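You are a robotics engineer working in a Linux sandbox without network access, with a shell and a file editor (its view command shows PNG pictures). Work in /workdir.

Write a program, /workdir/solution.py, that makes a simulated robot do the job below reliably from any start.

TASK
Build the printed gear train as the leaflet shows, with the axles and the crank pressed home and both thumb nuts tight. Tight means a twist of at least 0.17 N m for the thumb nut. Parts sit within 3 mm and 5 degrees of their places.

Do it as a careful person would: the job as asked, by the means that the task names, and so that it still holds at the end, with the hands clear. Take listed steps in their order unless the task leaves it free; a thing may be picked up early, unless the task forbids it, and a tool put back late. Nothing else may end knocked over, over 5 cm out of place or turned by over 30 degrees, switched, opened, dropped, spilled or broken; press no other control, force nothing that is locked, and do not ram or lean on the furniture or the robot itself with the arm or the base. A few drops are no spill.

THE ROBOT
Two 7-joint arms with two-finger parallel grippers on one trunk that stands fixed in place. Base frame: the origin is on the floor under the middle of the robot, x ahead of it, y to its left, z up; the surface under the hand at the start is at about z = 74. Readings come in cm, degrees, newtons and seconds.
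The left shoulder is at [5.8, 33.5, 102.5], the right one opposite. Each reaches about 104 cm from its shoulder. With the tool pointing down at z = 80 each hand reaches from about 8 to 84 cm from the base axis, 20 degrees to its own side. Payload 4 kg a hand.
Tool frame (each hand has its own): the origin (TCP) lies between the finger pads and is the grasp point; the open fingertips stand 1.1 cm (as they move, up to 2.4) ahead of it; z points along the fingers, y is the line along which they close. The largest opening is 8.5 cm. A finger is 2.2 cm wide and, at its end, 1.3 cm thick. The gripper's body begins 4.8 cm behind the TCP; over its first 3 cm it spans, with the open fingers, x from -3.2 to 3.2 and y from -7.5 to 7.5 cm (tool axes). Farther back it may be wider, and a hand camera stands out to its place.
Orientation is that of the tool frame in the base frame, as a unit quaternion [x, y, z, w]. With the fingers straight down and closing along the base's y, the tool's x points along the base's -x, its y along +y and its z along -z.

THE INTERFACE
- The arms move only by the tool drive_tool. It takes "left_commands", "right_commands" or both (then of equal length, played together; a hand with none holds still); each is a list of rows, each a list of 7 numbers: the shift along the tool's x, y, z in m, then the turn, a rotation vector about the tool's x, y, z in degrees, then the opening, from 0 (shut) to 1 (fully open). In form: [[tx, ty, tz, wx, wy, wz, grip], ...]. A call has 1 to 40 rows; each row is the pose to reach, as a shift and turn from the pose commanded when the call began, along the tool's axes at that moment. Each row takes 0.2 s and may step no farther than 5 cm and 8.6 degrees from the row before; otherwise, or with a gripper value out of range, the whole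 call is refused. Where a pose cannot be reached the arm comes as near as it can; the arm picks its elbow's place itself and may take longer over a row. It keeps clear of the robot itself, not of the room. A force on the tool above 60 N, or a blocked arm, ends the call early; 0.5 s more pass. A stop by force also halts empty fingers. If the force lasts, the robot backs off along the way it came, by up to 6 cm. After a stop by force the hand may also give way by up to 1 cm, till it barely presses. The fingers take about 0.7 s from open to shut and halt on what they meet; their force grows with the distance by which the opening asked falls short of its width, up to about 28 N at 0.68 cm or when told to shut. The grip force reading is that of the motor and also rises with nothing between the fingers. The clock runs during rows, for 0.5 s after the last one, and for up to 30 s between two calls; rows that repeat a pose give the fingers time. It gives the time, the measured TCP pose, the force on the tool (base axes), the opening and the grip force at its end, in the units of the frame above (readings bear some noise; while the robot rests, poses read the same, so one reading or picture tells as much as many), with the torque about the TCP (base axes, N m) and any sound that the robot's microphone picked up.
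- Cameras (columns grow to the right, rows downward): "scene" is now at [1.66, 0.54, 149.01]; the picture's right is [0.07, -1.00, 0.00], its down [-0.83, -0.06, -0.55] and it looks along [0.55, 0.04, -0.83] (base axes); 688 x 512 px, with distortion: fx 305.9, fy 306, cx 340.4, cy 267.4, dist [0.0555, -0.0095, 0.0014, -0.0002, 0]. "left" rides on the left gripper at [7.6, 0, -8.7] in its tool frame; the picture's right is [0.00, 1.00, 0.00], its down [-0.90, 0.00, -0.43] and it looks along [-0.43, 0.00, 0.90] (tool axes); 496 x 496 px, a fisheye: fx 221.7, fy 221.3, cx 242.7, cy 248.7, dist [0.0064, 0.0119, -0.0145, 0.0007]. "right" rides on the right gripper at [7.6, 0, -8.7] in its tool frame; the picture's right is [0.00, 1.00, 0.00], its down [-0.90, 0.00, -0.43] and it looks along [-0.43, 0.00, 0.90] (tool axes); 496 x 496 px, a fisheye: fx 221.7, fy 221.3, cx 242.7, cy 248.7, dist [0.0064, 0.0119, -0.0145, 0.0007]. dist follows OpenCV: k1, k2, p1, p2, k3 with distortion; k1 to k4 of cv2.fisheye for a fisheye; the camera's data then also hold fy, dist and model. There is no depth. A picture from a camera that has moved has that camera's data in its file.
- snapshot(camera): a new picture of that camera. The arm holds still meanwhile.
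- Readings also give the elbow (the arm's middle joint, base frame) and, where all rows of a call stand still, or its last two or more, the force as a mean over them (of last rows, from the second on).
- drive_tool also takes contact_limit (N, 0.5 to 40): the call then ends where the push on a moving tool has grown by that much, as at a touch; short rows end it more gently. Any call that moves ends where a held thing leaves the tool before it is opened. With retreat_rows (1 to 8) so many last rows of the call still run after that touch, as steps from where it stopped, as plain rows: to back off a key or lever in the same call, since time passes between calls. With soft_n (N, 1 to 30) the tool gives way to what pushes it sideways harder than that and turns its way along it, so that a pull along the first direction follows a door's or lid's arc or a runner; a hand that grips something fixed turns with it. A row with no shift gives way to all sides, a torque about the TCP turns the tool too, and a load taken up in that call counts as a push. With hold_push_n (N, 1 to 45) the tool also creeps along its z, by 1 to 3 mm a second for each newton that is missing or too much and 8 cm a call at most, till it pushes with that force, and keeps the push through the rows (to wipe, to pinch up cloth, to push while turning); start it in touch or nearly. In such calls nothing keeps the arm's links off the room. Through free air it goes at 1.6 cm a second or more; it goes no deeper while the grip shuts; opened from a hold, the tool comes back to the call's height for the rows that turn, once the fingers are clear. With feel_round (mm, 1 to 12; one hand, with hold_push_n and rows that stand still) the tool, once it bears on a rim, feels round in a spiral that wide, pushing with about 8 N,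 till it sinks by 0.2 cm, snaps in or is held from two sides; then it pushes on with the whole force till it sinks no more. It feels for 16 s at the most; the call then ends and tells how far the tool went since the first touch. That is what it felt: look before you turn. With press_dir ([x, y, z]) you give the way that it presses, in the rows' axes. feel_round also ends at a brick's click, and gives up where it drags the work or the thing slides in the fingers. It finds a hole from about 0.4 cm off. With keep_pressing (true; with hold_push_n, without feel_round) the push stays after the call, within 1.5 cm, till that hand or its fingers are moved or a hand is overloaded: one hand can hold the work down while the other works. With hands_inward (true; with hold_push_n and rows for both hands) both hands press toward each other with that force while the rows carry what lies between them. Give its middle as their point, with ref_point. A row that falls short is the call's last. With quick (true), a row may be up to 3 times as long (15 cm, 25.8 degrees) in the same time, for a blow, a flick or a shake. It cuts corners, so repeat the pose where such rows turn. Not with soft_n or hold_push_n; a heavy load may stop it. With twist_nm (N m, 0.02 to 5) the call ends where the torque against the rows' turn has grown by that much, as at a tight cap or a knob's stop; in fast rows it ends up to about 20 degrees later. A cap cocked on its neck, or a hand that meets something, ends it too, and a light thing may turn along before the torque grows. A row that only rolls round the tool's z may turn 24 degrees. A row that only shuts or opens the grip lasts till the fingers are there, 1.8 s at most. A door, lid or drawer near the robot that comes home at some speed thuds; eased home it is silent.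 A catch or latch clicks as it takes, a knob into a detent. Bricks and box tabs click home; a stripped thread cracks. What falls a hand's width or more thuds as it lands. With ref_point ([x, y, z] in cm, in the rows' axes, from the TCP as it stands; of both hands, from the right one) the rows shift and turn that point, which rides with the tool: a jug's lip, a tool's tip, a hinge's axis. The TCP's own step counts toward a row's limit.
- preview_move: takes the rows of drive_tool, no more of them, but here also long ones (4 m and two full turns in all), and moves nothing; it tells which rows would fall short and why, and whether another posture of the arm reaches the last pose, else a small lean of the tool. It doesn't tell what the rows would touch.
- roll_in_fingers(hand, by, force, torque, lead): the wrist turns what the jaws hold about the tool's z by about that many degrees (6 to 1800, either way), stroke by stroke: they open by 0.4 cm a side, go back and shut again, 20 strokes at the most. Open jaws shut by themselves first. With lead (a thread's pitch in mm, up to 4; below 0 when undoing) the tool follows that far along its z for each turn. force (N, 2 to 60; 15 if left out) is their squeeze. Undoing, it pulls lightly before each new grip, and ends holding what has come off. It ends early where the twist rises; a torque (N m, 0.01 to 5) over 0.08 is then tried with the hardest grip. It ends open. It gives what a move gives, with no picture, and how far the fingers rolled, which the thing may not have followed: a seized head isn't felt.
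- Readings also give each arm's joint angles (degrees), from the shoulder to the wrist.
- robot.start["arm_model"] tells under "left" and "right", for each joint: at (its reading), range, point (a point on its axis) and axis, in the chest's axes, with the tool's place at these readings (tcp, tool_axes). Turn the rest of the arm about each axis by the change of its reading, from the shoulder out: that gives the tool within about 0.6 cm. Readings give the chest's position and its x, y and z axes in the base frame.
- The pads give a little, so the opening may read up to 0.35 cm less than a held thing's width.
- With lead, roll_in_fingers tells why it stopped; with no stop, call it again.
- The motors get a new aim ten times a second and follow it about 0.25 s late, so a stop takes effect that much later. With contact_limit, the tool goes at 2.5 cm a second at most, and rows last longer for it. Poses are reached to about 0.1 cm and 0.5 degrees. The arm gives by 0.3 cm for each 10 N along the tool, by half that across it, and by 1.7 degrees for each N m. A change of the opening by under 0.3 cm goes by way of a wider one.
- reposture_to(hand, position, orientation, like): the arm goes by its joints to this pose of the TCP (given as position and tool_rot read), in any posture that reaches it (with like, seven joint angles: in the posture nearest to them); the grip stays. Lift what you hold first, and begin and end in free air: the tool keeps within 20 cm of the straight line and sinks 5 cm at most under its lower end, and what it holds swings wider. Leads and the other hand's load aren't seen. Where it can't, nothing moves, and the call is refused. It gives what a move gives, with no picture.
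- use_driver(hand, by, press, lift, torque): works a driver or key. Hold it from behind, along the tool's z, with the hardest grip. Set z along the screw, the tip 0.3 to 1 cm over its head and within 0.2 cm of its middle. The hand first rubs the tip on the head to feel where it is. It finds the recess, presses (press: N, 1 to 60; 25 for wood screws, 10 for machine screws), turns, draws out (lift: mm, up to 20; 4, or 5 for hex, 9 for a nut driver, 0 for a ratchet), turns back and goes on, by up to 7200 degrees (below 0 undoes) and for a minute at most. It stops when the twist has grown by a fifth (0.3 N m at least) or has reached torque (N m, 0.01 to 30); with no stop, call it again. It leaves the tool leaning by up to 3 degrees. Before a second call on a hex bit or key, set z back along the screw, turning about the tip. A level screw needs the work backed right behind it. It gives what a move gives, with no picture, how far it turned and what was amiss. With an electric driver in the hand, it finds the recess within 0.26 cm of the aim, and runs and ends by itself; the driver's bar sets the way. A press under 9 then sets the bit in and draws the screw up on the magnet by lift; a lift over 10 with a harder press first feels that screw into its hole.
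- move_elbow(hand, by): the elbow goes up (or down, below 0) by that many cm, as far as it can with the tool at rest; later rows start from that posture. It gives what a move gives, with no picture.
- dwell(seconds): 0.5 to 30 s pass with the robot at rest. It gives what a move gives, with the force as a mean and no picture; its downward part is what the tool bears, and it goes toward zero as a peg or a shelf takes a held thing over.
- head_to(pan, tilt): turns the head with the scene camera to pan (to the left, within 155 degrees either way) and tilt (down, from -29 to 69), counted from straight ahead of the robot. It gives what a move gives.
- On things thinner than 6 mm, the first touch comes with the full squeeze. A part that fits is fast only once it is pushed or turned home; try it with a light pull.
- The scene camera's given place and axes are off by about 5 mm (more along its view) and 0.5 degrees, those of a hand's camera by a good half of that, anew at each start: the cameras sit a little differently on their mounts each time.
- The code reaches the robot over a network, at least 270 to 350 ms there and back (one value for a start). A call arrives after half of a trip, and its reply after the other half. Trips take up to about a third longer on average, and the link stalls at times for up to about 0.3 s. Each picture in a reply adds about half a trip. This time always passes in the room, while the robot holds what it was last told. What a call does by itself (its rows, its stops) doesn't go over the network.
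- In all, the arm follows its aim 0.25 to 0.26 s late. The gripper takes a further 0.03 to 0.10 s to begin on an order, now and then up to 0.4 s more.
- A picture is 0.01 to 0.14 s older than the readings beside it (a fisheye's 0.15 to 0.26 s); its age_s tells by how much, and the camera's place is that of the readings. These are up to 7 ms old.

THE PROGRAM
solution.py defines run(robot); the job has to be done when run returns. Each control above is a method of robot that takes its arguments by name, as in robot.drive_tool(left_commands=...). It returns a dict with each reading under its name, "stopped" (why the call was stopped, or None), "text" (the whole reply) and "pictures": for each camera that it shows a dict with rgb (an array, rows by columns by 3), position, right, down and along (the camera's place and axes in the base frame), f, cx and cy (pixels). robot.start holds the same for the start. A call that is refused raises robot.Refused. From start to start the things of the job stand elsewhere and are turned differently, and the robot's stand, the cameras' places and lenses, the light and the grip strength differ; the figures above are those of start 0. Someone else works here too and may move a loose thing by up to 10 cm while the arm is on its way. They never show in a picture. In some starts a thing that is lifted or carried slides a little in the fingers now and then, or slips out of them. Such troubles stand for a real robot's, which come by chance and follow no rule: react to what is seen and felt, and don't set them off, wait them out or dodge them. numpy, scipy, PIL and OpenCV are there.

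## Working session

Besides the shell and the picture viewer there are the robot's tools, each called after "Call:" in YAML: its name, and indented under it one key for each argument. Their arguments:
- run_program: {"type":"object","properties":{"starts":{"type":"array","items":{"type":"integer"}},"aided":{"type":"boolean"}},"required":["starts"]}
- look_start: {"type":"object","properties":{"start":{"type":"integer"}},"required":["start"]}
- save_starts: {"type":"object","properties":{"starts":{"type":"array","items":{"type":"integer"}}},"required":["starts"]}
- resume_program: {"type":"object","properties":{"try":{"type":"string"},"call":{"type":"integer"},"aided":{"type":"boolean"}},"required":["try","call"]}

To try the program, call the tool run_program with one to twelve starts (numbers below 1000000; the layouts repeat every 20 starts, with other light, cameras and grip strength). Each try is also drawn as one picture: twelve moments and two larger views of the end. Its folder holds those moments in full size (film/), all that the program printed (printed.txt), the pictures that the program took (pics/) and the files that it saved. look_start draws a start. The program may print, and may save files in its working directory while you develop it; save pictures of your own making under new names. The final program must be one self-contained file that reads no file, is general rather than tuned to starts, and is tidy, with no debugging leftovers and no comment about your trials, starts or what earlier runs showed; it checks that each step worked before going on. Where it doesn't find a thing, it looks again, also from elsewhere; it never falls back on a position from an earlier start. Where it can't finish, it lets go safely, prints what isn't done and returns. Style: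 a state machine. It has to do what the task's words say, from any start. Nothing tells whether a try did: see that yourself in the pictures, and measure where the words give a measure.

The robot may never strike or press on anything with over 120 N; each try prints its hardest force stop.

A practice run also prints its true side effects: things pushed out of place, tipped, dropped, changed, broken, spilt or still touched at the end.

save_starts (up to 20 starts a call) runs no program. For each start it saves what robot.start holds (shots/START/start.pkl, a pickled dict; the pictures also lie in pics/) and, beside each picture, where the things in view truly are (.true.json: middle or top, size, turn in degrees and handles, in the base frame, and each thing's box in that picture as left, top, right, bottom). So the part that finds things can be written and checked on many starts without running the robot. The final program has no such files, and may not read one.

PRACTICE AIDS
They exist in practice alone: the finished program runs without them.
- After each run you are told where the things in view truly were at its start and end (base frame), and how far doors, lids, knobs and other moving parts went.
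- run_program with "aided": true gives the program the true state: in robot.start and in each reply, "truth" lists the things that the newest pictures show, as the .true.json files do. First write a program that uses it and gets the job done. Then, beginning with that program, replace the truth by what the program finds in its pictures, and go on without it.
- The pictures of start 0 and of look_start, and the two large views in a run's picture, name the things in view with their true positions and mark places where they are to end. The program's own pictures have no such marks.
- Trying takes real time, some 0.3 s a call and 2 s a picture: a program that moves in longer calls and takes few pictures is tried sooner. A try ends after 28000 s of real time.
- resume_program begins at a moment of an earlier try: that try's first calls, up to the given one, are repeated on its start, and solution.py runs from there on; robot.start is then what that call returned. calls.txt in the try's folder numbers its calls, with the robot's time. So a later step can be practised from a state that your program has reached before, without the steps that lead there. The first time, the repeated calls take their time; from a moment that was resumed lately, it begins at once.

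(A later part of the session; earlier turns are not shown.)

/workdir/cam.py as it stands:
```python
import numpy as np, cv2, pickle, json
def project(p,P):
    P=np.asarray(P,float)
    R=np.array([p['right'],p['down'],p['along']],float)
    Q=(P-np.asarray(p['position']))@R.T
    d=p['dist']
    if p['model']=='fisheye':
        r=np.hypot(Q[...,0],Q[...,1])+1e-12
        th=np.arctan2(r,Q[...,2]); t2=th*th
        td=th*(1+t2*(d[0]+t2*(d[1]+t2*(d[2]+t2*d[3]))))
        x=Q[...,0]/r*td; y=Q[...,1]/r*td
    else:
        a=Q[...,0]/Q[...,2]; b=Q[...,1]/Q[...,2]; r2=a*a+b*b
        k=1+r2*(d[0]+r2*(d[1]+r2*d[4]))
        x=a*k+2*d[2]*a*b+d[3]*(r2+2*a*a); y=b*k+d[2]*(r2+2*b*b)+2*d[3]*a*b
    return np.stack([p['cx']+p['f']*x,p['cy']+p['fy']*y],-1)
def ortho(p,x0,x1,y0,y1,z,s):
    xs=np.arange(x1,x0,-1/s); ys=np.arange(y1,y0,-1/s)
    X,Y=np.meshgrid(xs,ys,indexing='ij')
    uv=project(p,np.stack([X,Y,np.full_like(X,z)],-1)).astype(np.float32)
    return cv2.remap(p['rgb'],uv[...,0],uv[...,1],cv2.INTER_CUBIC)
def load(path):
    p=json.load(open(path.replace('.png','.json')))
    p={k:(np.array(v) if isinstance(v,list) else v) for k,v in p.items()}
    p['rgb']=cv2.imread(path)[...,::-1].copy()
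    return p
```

View /workdir/v/o0.png

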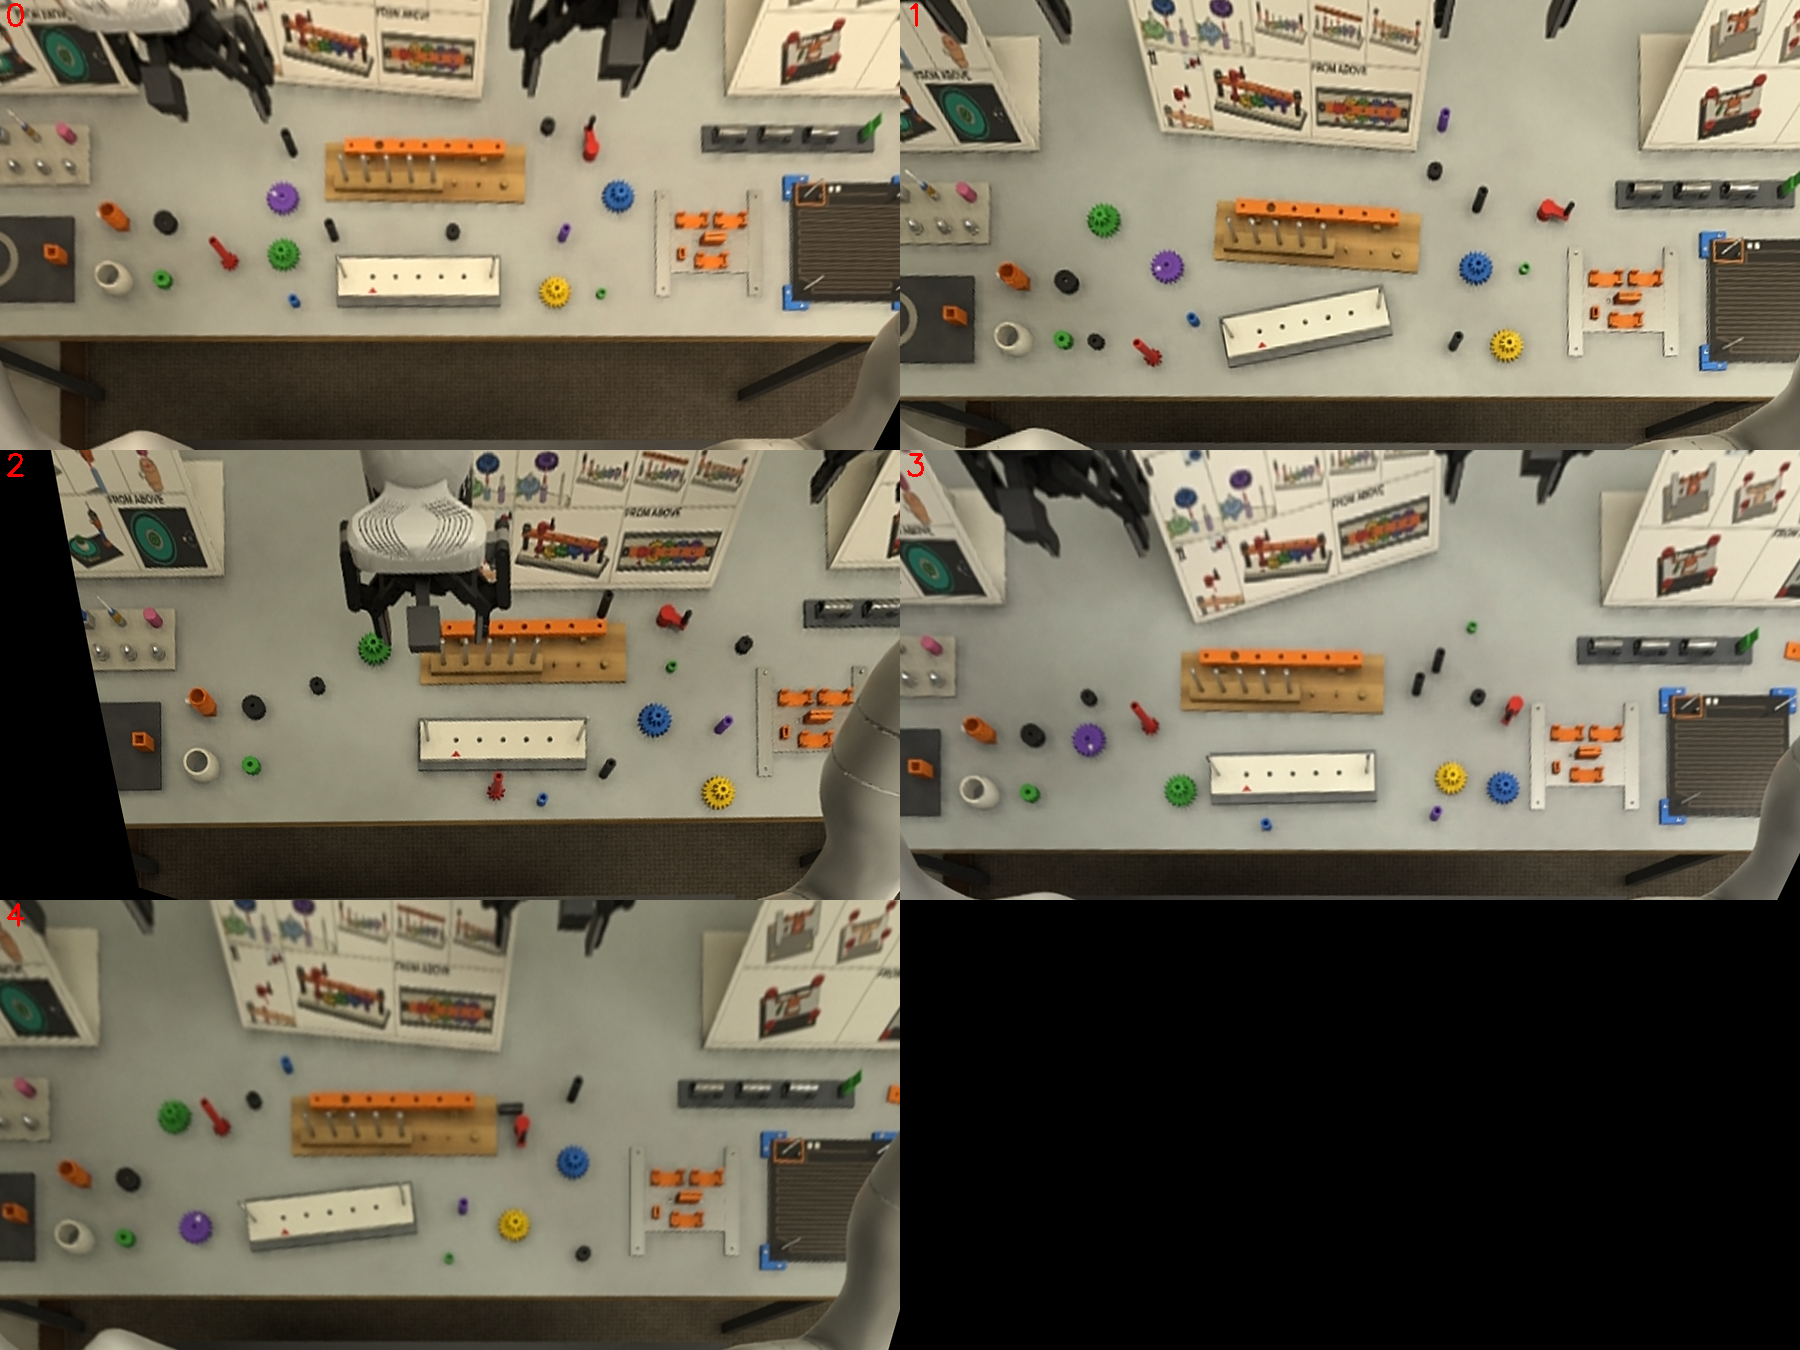

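View /workdir/v/o3.png

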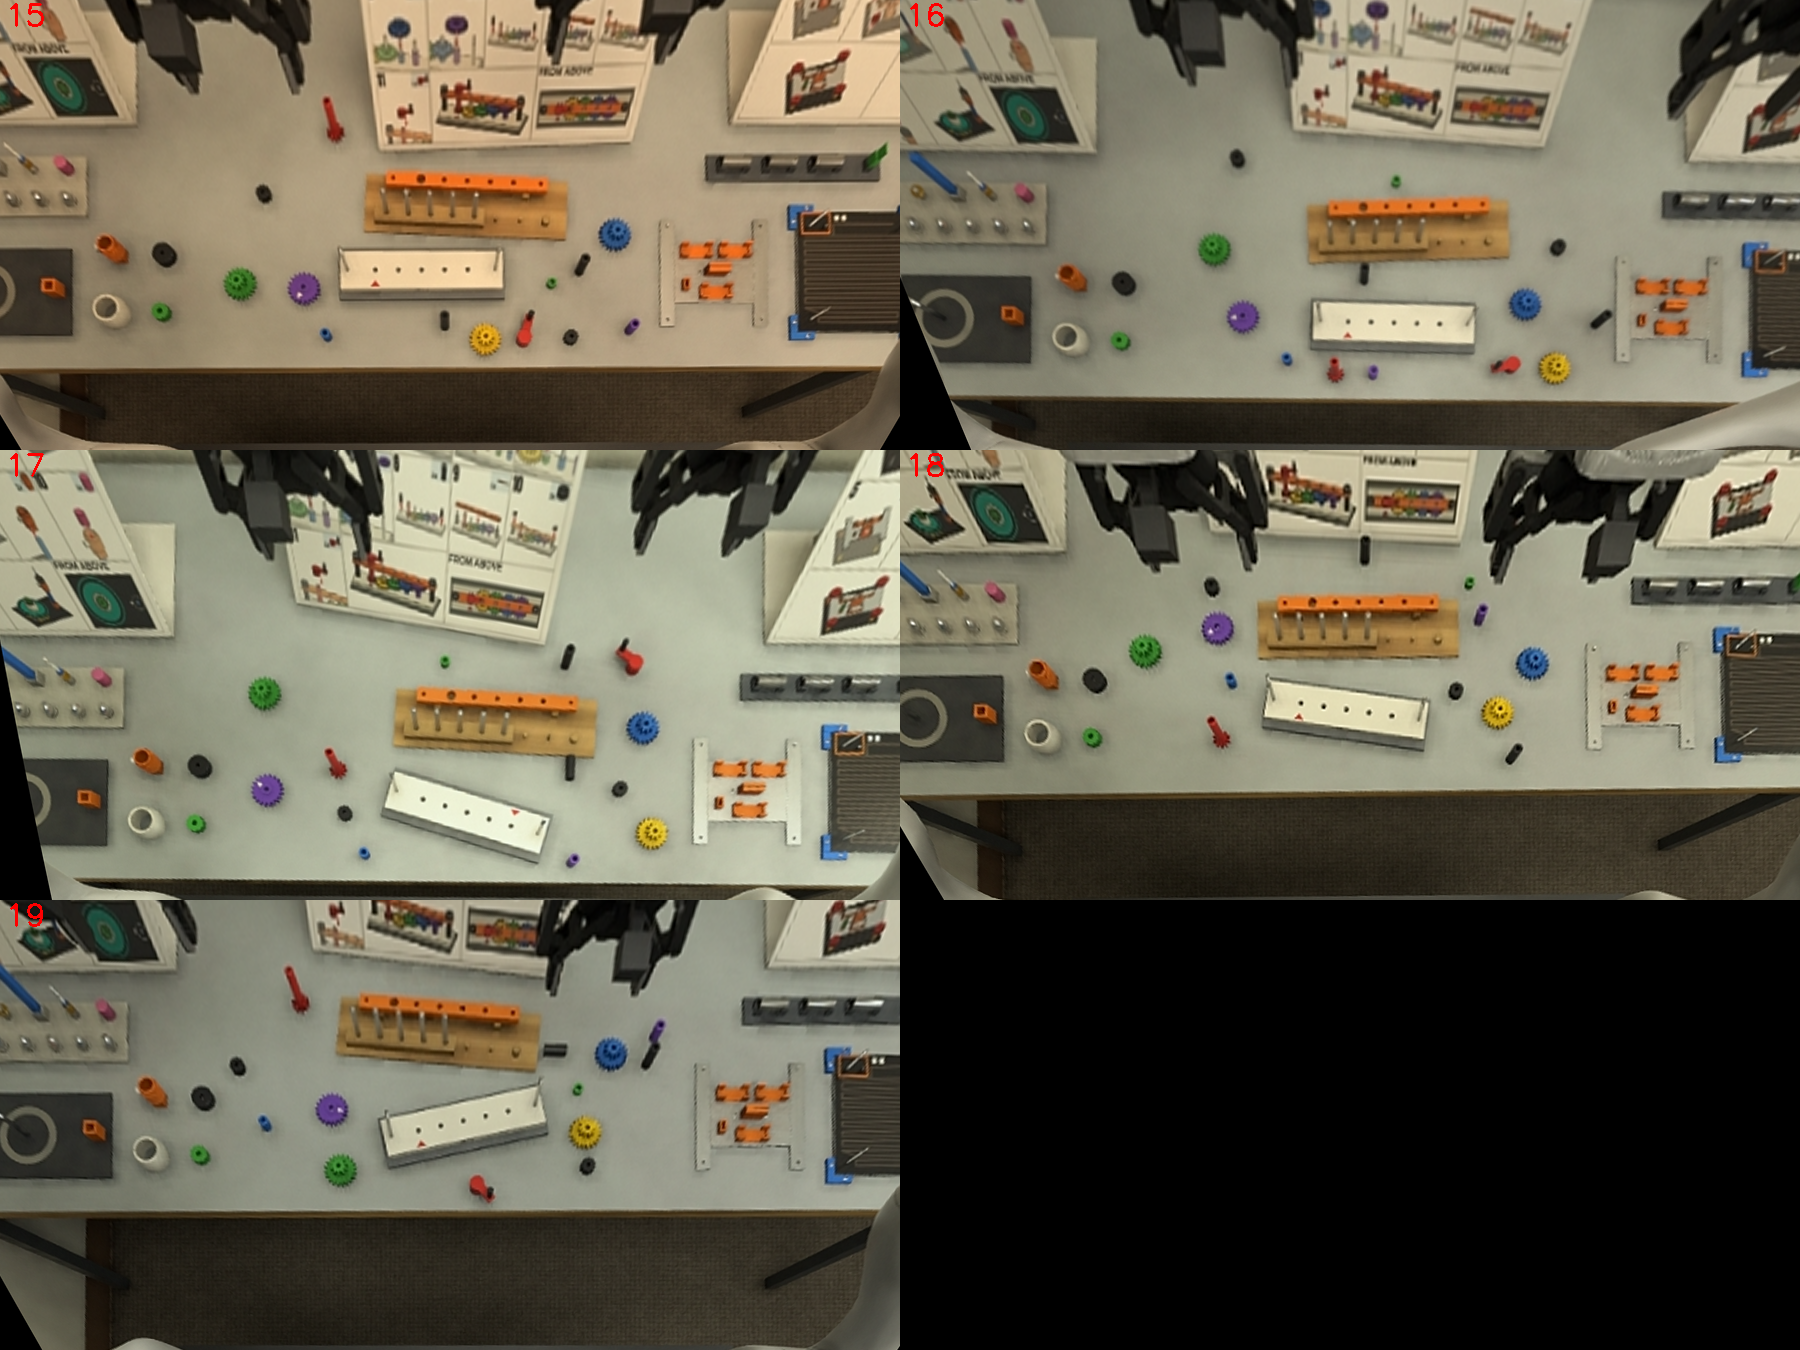

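View /workdir/v/o1.png

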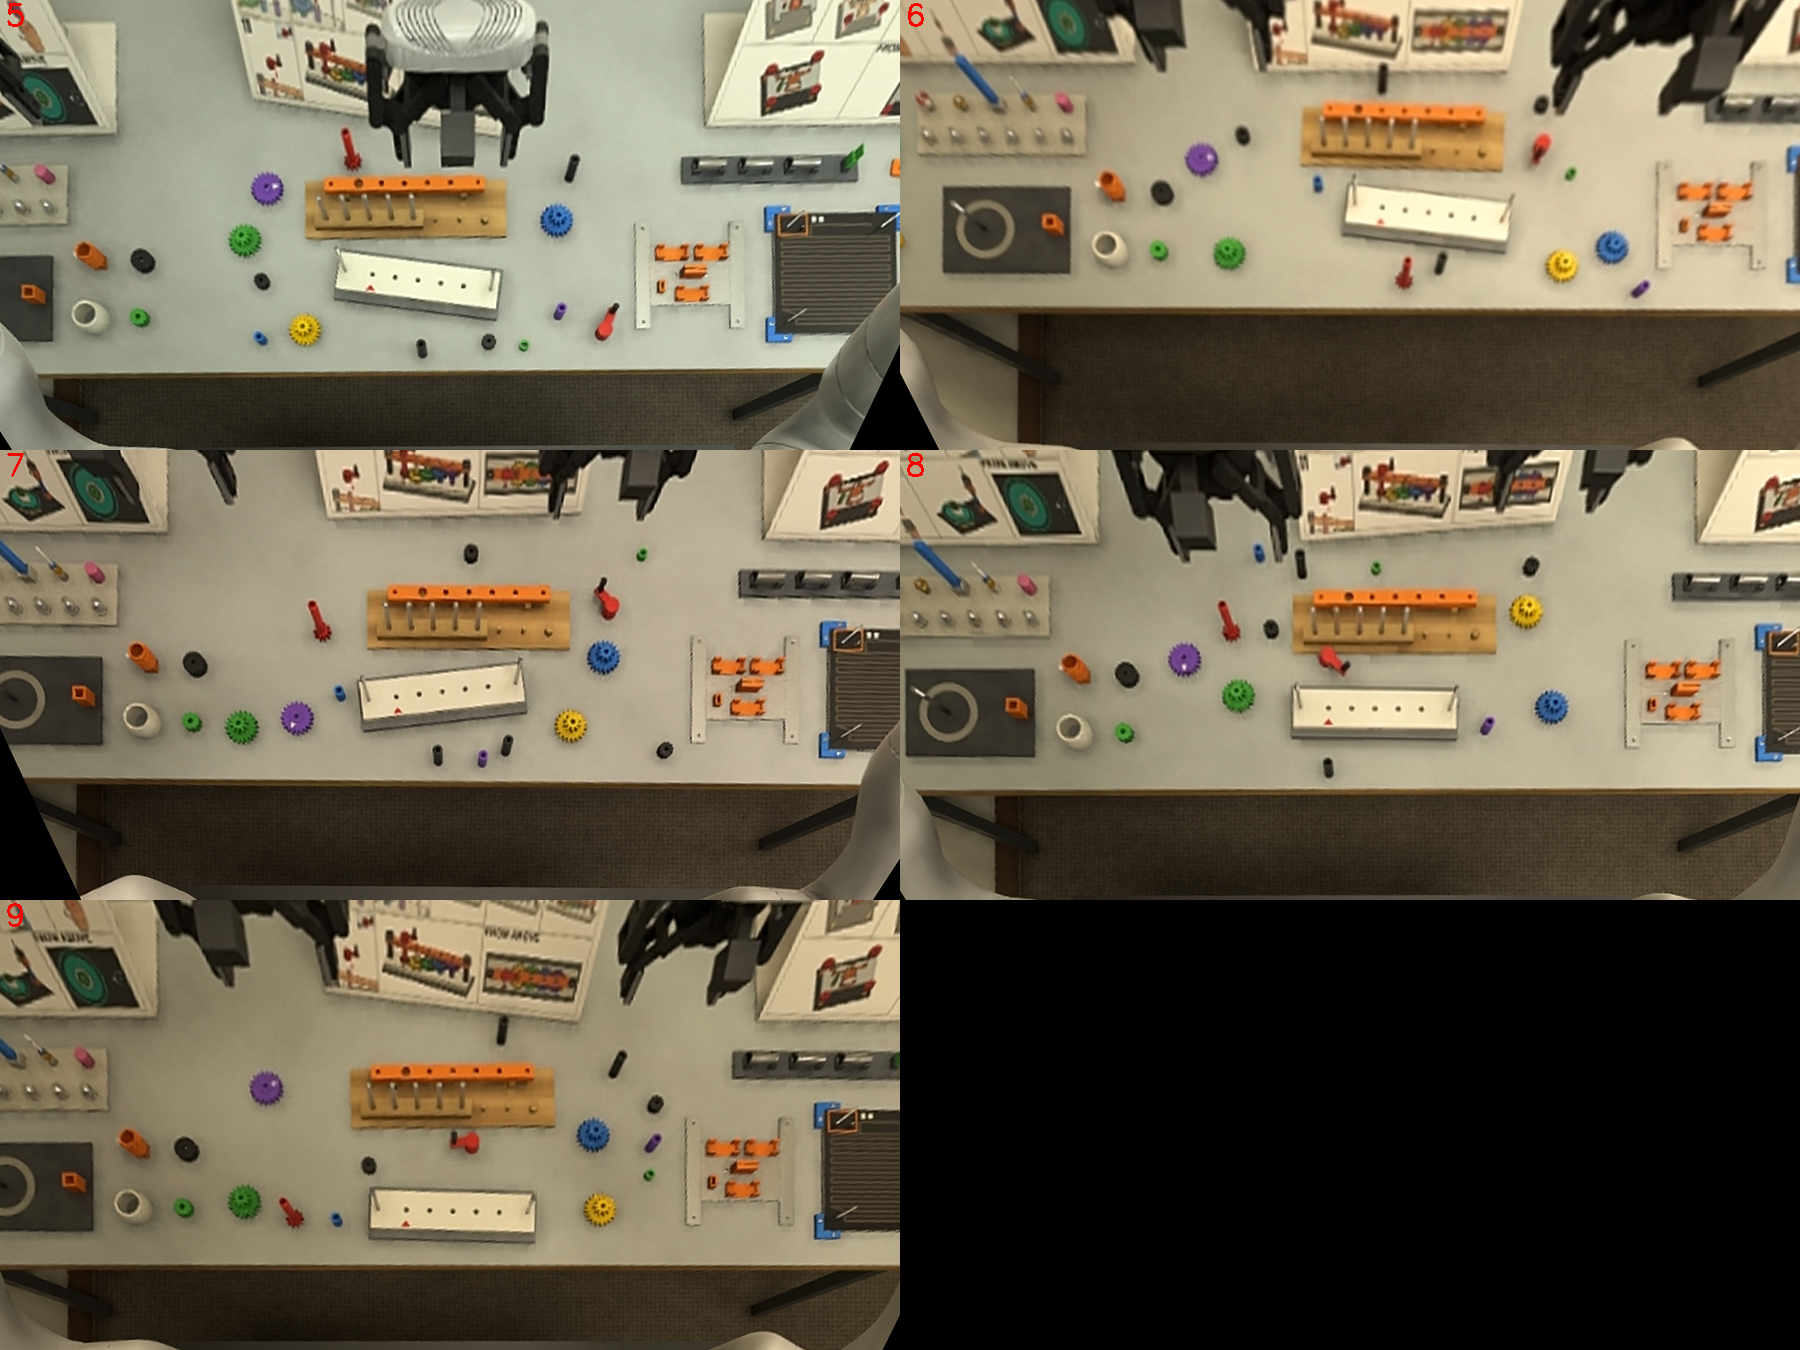

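View /workdir/v/o2.png

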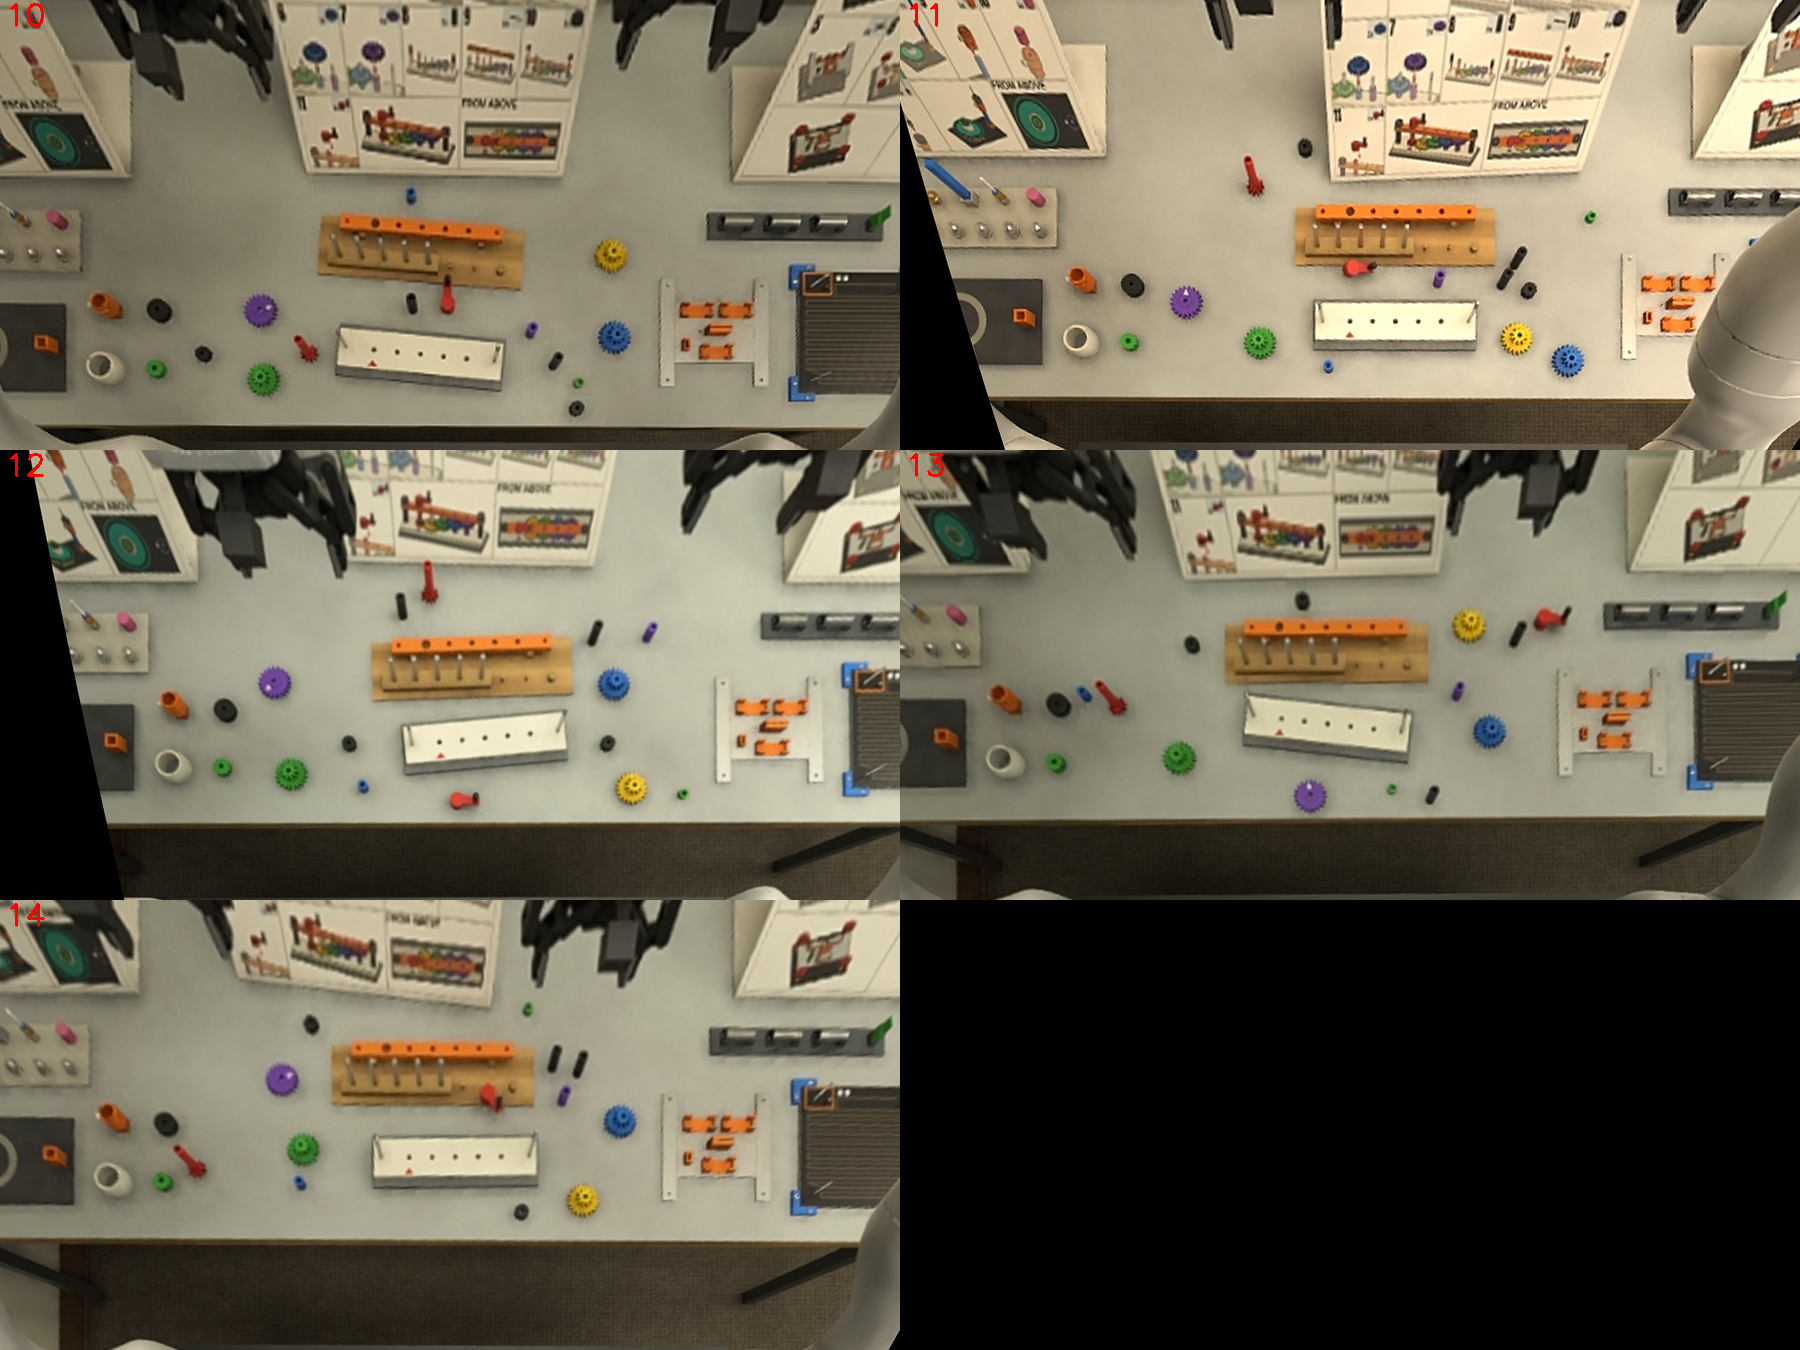

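```bash
cd /workdir; cat > solution.py <<'E'
import numpy as np, time
from scipy.spatial.transform import Rotation as Rot
DOWN=Rot.from_quat([0,1,0,0])
def run(robot):
    st={'r':robot.start}
    def pose(h):
        r=st['r']; return np.array(r[h+'_position']),Rot.from_quat(r[h+'_tool_rot'])
    def move(h,p,R,g=1.0,**kw):
        p0,R0=pose(h)
        d=R0.inv().apply(np.array(p)-p0); w=(R0.inv()*R).as_rotvec(degrees=True)
        n=int(max(1,np.ceil(np.linalg.norm(d)/4),np.ceil(np.linalg.norm(w)/8)))
        rows=[list(d*k/n/100)+list(w*k/n)+[g] for k in range(1,n+1)]
        t=time.time()
        r=robot.drive_tool(**{h+'_commands':rows},**kw); st['r']=r
        print('move',h,p,'->',r[h+'_position'],r[h+'_tool_rot'],r['stopped'],list(r['pictures']),round(time.time()-t,2),r['time_s'])
        return r
    def snap(h):
        t=time.time(); r=robot.snapshot(camera=h); print('snap',list(r.keys()),list(r['pictures']),round(time.time()-t,2)); return r
    print([a for a in dir(robot) if not a.startswith('_')])
    Rf=Rot.from_euler('y',-40,degrees=True)*DOWN
    r=move('right',[40,-30,105],DOWN); print(r['text'])
    r=move('left',[56,22,100],Rf)
    r=snap('left'); print(r['text'])
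    for p in ([66,22,95],[66,11,95],[66,0,95],[62,0,84],[62,11,86],[62,22,86]):
        move('left',p,Rf); snap('left')
    move('left',[50,22,100],DOWN)
    for p in ([30,33,86],[36,26,82],[45,30.5,82],[52.8,41,82],[35,12,88],[50,12,88]):
        move('left',p,DOWN); snap('left')
    move('left',[45,35,100],DOWN)
    for p in ([45,-20,82],[53,-33,84],[61,-14,84],[32,-20,84]):
        move('right',p,DOWN); snap('right')
E
```

```text
(no output)
```

Call:
run_program:
  starts: [1]
  aided: true

```text
start 1: the program ran to its end; ended at 49 s after 37 calls; force stops 0; side effects: none; picture: runs/003_start1/film.png
truly, at the start (base frame, cm): gear train base middle [35.3, 7.7, 77.9], turned -79.0 degrees; bridge pillar middle [54.9, -20.3, 75.9], turned 15.0 degrees; bridge pillar middle [32.2, -16.4, 75.9], turned -46.0 degrees; drive pinion middle [30.2, 32.9, 77.0], turned -113.0 degrees; double gear middle [32.2, -25.1, 74.9], turned 144.0 degrees; double gear middle [52.8, 41.1, 74.9], turned 177.0 degrees; gear spacer middle [44.7, -28.0, 74.4], turned 0.0 degrees; double gear middle [44.9, -20.1, 74.9], turned -96.0 degrees; gear spacer middle [36.2, 26.1, 74.9], turned -1.0 degrees; output gear middle [45.1, 30.5, 74.5], turned 108.0 degrees; gear spacer middle [68.4, -14.6, 75.3], turned -104.0 degrees; gear bridge middle [53.0, 5.8, 75.9], turned -94.0 degrees; steel axle middle [48.8, 19.1, 77.4], turned 86.0 degrees; steel axle middle [48.5, 15.5, 77.4], turned 86.0 degrees; steel axle middle [48.3, 11.9, 77.4], turned 86.0 degrees; steel axle middle [48.1, 8.3, 77.4], turned 86.0 degrees
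truly, at the end (base frame, cm): gear train base middle [35.3, 7.7, 77.9], turned -79.0 degrees; bridge pillar middle [54.9, -20.3, 75.9], turned 15.0 degrees; bridge pillar middle [32.2, -16.4, 75.9], turned -46.0 degrees; drive pinion middle [30.2, 32.9, 77.0], turned -113.0 degrees; double gear middle [32.2, -25.1, 74.9], turned 144.0 degrees; double gear middle [52.8, 41.1, 74.9], turned 177.0 degrees; gear spacer middle [44.7, -28.0, 74.4], turned 0.0 degrees; double gear middle [50.3, -18.7, 74.9], turned -94.0 degrees; gear spacer middle [36.2, 26.1, 74.9], turned -1.0 degrees; output gear middle [45.1, 30.5, 74.5], turned 108.0 degrees; gear spacer middle [68.4, -14.6, 75.3], turned -104.0 degrees; gear bridge middle [53.0, 5.8, 75.9], turned -94.0 degrees; steel axle middle [48.8, 19.1, 77.4], turned 86.0 degrees; steel axle middle [48.5, 15.5, 77.4], turned 86.0 degrees; steel axle middle [48.3, 11.9, 77.4], turned 86.0 degrees; steel axle middle [48.1, 8.3, 77.4], turned 86.0 degrees
', 'taken', 'truth', 'pictures'] ['left'] 1.67
move left [66, 0, 95] -> [65.95, -0.44, 95.52] [0.0, 0.94, -0.001, 0.341] None [] 1.09 10.4
snap ['stopped', 'text', 'taken', 'truth', 'pictures'] ['left'] 2.0
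move left [62, 0, 84] -> [62.26, 0.09, 84.0] [0.001, 0.94, -0.002, 0.342] None [] 1.11 12.5
snap ['stopped', 'text', 'taken', 'truth', 'pictures'] ['left'] 1.65
move left [62, 11, 86] -> [62.1, 11.19, 86.14] [0.001, 0.939, -0.002, 0.343] None [] 0.9 14.4
snap ['stopped', 'text', 'taken', 'truth', 'pictures'] ['left'] 1.57
move left [62, 22, 86] -> [61.61, 21.73, 86.05] [-0.001, 0.939, 0.002, 0.344] None [] 1.3 16.2
snap ['stopped', 'text', 'taken', 'truth', 'pictures'] ['left'] 1.95
move left [50, 22, 100] -> [49.78, 21.91, 100.14] [-0.001, 1.0, 0.002, -0.002] None [] 2.58 19.9
move left [30, 33, 86] -> [30.69, 33.26, 85.95] [0.0, 1.0, -0.002, 0.0] None [] 1.42 22.3
snap ['stopped', 'text', 'taken', 'truth', 'pictures'] ['left'] 2.0
move left [36, 26, 82] -> [36.06, 26.19, 81.85] [-0.001, 1.0, 0.001, -0.002] None [] 1.31 24.1
snap ['stopped', 'text', 'taken', 'truth', 'pictures'] ['left'] 1.63
move left [45, 30.5, 82] -> [45.03, 30.5, 82.0] [0.0, 1.0, 0.0, -0.002] None [] 1.14 26.0
snap ['stopped', 'text', 'taken', 'truth', 'pictures'] ['left'] 1.74
move left [52.8, 41, 82] -> [52.75, 40.66, 81.9] [0.001, 1.0, -0.001, 0.002] None [] 1.21 28.0
snap ['stopped', 'text', 'taken', 'truth', 'pictures'] ['left'] 2.0
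move left [35, 12, 88] -> [34.86, 12.02, 88.03] [0.0, 1.0, 0.001, 0.002] None [] 2.63 31.3
snap ['stopped', 'text', 'taken', 'truth', 'pictures'] ['left'] 1.71
move left [50, 12, 88] -> [50.12, 12.2, 88.02] [0.0, 1.0, -0.001, 0.0] None [] 1.7 33.5
snap ['stopped', 'text', 'taken', 'truth', 'pictures'] ['left'] 2.11
move left [45, 35, 100] -> [44.61, 34.97, 99.78] [0.0, 1.0, -0.002, 0.001] None [] 1.51 36.3
move right [45, -20, 82] -> [44.98, -19.91, 81.42] [0.001, 1.0, 0.0, 0.001] None [] 2.2 39.2
snap ['stopped', 'text', 'taken', 'truth', 'pictures'] ['right'] 2.04
move right [53, -33, 84] -> [53.19, -32.88, 83.95] [0.0, 1.0, 0.0, -0.003] None [] 1.66 42.0
snap ['stopped', 'text', 'taken', 'truth', 'pictures'] ['right'] 1.55
move right [61, -14, 84] -> [60.87, -14.23, 84.33] [-0.003, 1.0, 0.0, 0.0] None [] 2.14 45.3
snap ['stopped', 'text', 'taken', 'truth', 'pictures'] ['right'] 2.02
move right [32, -20, 84] -> [32.13, -19.94, 83.89] [0.0, 1.0, -0.001, 0.002] None [] 1.63 48.9
snap ['stopped', 'text', 'taken', 'truth', 'pictures'] ['right'] 1.62
```

```bash
cd /workdir; ls runs/003_start1 runs/003_start1/pics; head -c 3000 runs/003_start1/printed.txt; head -20 runs/003_start1/calls.txt | cut -c1-250
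```

```text
runs/003_start1:
calls.txt
film
film.png
pics
printed.txt
solution.py

runs/003_start1/pics:
000_left.json
000_left.png
000_right.json
000_right.png
000_scene.json
000_scene.png
003_left.json
003_left.png
006_left.json
006_left.png
008_left.json
008_left.png
011_left.json
011_left.png
013_left.json
013_left.png
015_left.json
015_left.png
018_left.json
018_left.png
022_left.json
022_left.png
024_left.json
024_left.png
026_left.json
026_left.png
029_left.json
029_left.png
031_left.json
031_left.png
034_left.json
034_left.png
038_right.json
038_right.png
040_right.json
040_right.png
043_right.json
043_right.png
045_right.json
045_right.png
['Refused', 'start']
move right [40, -30, 105] -> [39.97, -30.07, 105.3] [0.0, 1.0, 0.0, 0.001] None [] 1.84 2.5
time_s: 2.5
left_position: [45.05, 30.37, 109.0]
left_tool_rot: [0.0, 1.0, 0.0, 0.0]
left_contact_force: [-1.0, -0.5, 0.6]
left_moment: [-0.01, 0.04, 0.01]
left_gripper_width: 8.53
left_grasp_force: 0.1
left_joint angles: [-19.9, 13.1, -30.3, 85.3, 6.6, 83.3, 169.5]
left_elbow: [14.46, 36.6, 143.57]
right_position: [39.97, -30.07, 105.3]
right_tool_rot: [0.0, 1.0, 0.0, 0.001]
right_contact_force: [-0.1, -0.1, -0.3]
right_moment: [-0.03, 0.0, 0.01]
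right_gripper_width: 8.53
right_grasp_force: 0.2
right_joint angles: [-18.1, 6.3, -25.4, 99.3, 2.8, 74.9, 172.0]
right_elbow: [9.97, -35.09, 144.59]
right joints allow a turn about the tool's z of: [350.0, 0.0]
chest position: [0.01, -0.01, 102.5]
chest axes: [[1.0, 0.0, 0.0], [0.0, 1.0, 0.0], [0.0, 0.0, 1.0]]
head pan, tilt: [5.2, 67.4]
move left [56, 22, 100] -> [55.8, 21.88, 99.99] [0.001, 0.94, -0.003, 0.342] None [] 1.62 4.8
snap ['stopped', 'text', 'taken', 'truth', 'pictures'] ['left'] 1.8
taken
move left [66, 22, 95] -> [66.16, 22.17, 94.95] [0.0, 0.94, 0.003, 0.342] None [] 1.08 6.7
snap ['stopped', 'text', 'taken', 'truth', 'pictures'] ['left'] 1.64
move left [66, 11, 95] -> [65.8, 11.24, 94.56] [-0.001, 0.94, 0.002, 0.342] None [] 1.12 8.5
snap ['stopped', 'text', 'taken', 'truth', 'pictures'] ['left'] 1.67
move left [66, 0, 95] -> [65.95, -0.44, 95.52] [0.0, 0.94, -0.001, 0.341] None [] 1.09 10.4
snap ['stopped', 'text', 'taken', 'truth', 'pictures'] ['left'] 2.0
move left [62, 0, 84] -> [62.26, 0.09, 84.0] [0.001, 0.94, -0.002, 0.342] None [] 1.11 12.5
snap ['stopped', 'text', 'taken', 'truth', 'pictures'] ['left'] 1.65
move left [62, 11, 86] -> [62.1, 11.19, 86.14] [0.001, 0.939, -0.002, 0.343] None [] 0.9 14.4
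snap ['stopped', 'text', 'taken', 'truth', 'pictures'] ['left'] 1.57
move left [62, 22, 86] -> [61.61, 21.73, 86.05] [-0.001, 0.939, 0.002, 0.344] None [] 1.3 16.2
snap ['stopped', 'text', 'taken', 'truth', 'pictures'] ['left'] 1.95
move left [50, 22, 100] -> [49.78, 21.91, 100.14] [-0.001, 1.0, 0.002, -0.002] None [] 2.58 19.9
move left [30, 33, 86] -> [30.69, 33.26, 85.95] [0.0, 1.0, -0.002, 0.0] None [] 1.42 22.3
snap ['stopped', 'text', 'taken', 'truth', 'pictures'] ['left'] 2.0
move left [36, 26, 82] -> [36.06, 26.19, 81.85] [-0.001, 1.0, 0.001, -0.002] None [] 1.31 24.1
snap ['stopped', 'text', 'taken', 'truth', 'pictures'] ['left'] 1.63
move left [45, 30.5, 82] -> [45.03, 30.5, 82.0] [0.0, 1.0, 0.0, -0.002] None [] 1.14 26.0
snap ['stopped', 'text', 'taken', 'truth', 'pictures'] ['left'] 1.74
move left [52.8, 41, 82] -> [52.75, 40.66, 81.9] [0.001, 1.0, -0.001, 0.002] None [] 1.21 28.0
snap ['stopped', 'text', 'taken', 'truth', 'pictures'] ['left'] 2.0
move left [35, 12, 88] -> [34.86, 12.02, 88.03] [0.0, 1.0, 0.001, 0.002] None [] 2.63 31.3
snap ['stopped', 'text', 'taken', 'truth', 'pictures'] ['left'] 1.71
move left [50, 12, 88] -> [50.12, 12.2, 88.02] [0.0, 1.01 2.5 s drive_tool
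2 4.8 s drive_tool
3 5.1 s snapshot
4 6.7 s drive_tool
5 7.0 s snapshot
6 8.5 s drive_tool
7 8.8 s snapshot
8 10.4 s drive_tool
9 10.8 s snapshot
10 12.5 s drive_tool
11 12.8 s snapshot
12 14.4 s drive_tool
13 14.7 s snapshot
14 16.2 s drive_tool
15 16.5 s snapshot
16 19.9 s drive_tool
17 22.3 s drive_tool
18 22.6 s snapshot
19 24.1 s drive_tool
20 24.4 s snapshot
```

View /workdir/runs/003_start1/film.png

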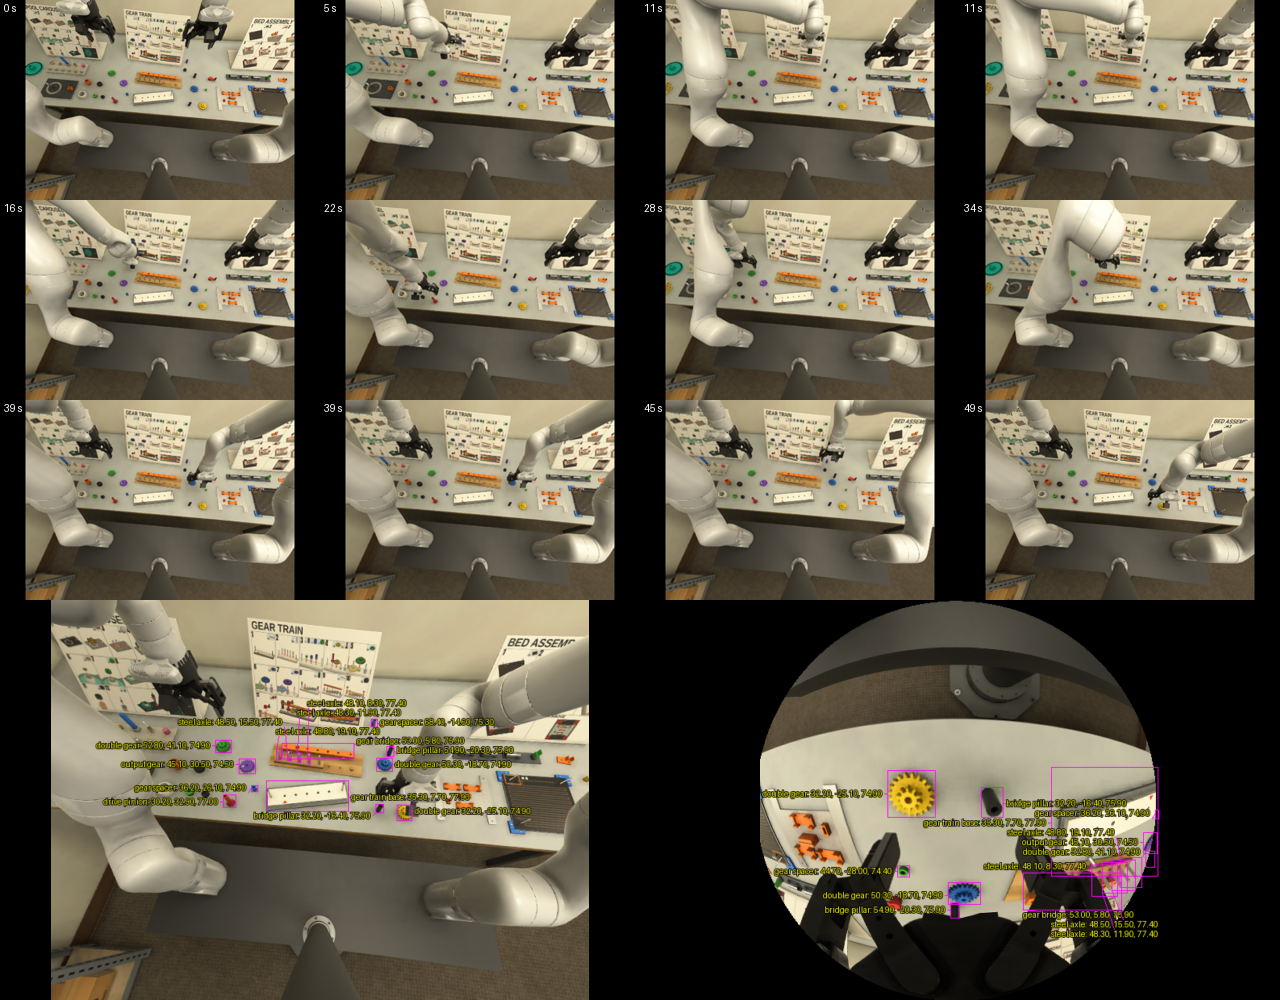

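```bash
cd /workdir; cat > pin.py <<'E'
from cam import *
def pinhole(p,target,fov_cm,size,up=(0,0,1)):
    c=np.asarray(p['position']); a=np.asarray(target,float)-c; d=np.linalg.norm(a); a/=d
    r=np.cross(a,up); r/=np.linalg.norm(r); dn=np.cross(a,r)
    w,h=size
    u=(np.arange(w)-w/2)*fov_cm/w; v=(np.arange(h)-h/2)*fov_cm/w
    U,V=np.meshgrid(u,v)
    P=np.asarray(target)+U[...,None]*r+V[...,None]*dn
    uv=project(p,P).astype(np.float32)
    return cv2.remap(p['rgb'],uv[...,0],uv[...,1],cv2.INTER_CUBIC)
E
python3 - <<'E'
import cv2,numpy as np
ims=[cv2.resize(cv2.imread(f'/workdir/runs/003_start1/pics/{n}_left.png')[::-1,::-1][100:450,50:450],None,fx=2,fy=2,interpolation=cv2.INTER_CUBIC) for n in ['006','008','011','013']]
cv2.imwrite('/workdir/v/a.png',np.vstack([np.hstack(ims[:2]),np.hstack(ims[2:])]))
E
```

```text
(no output)
```

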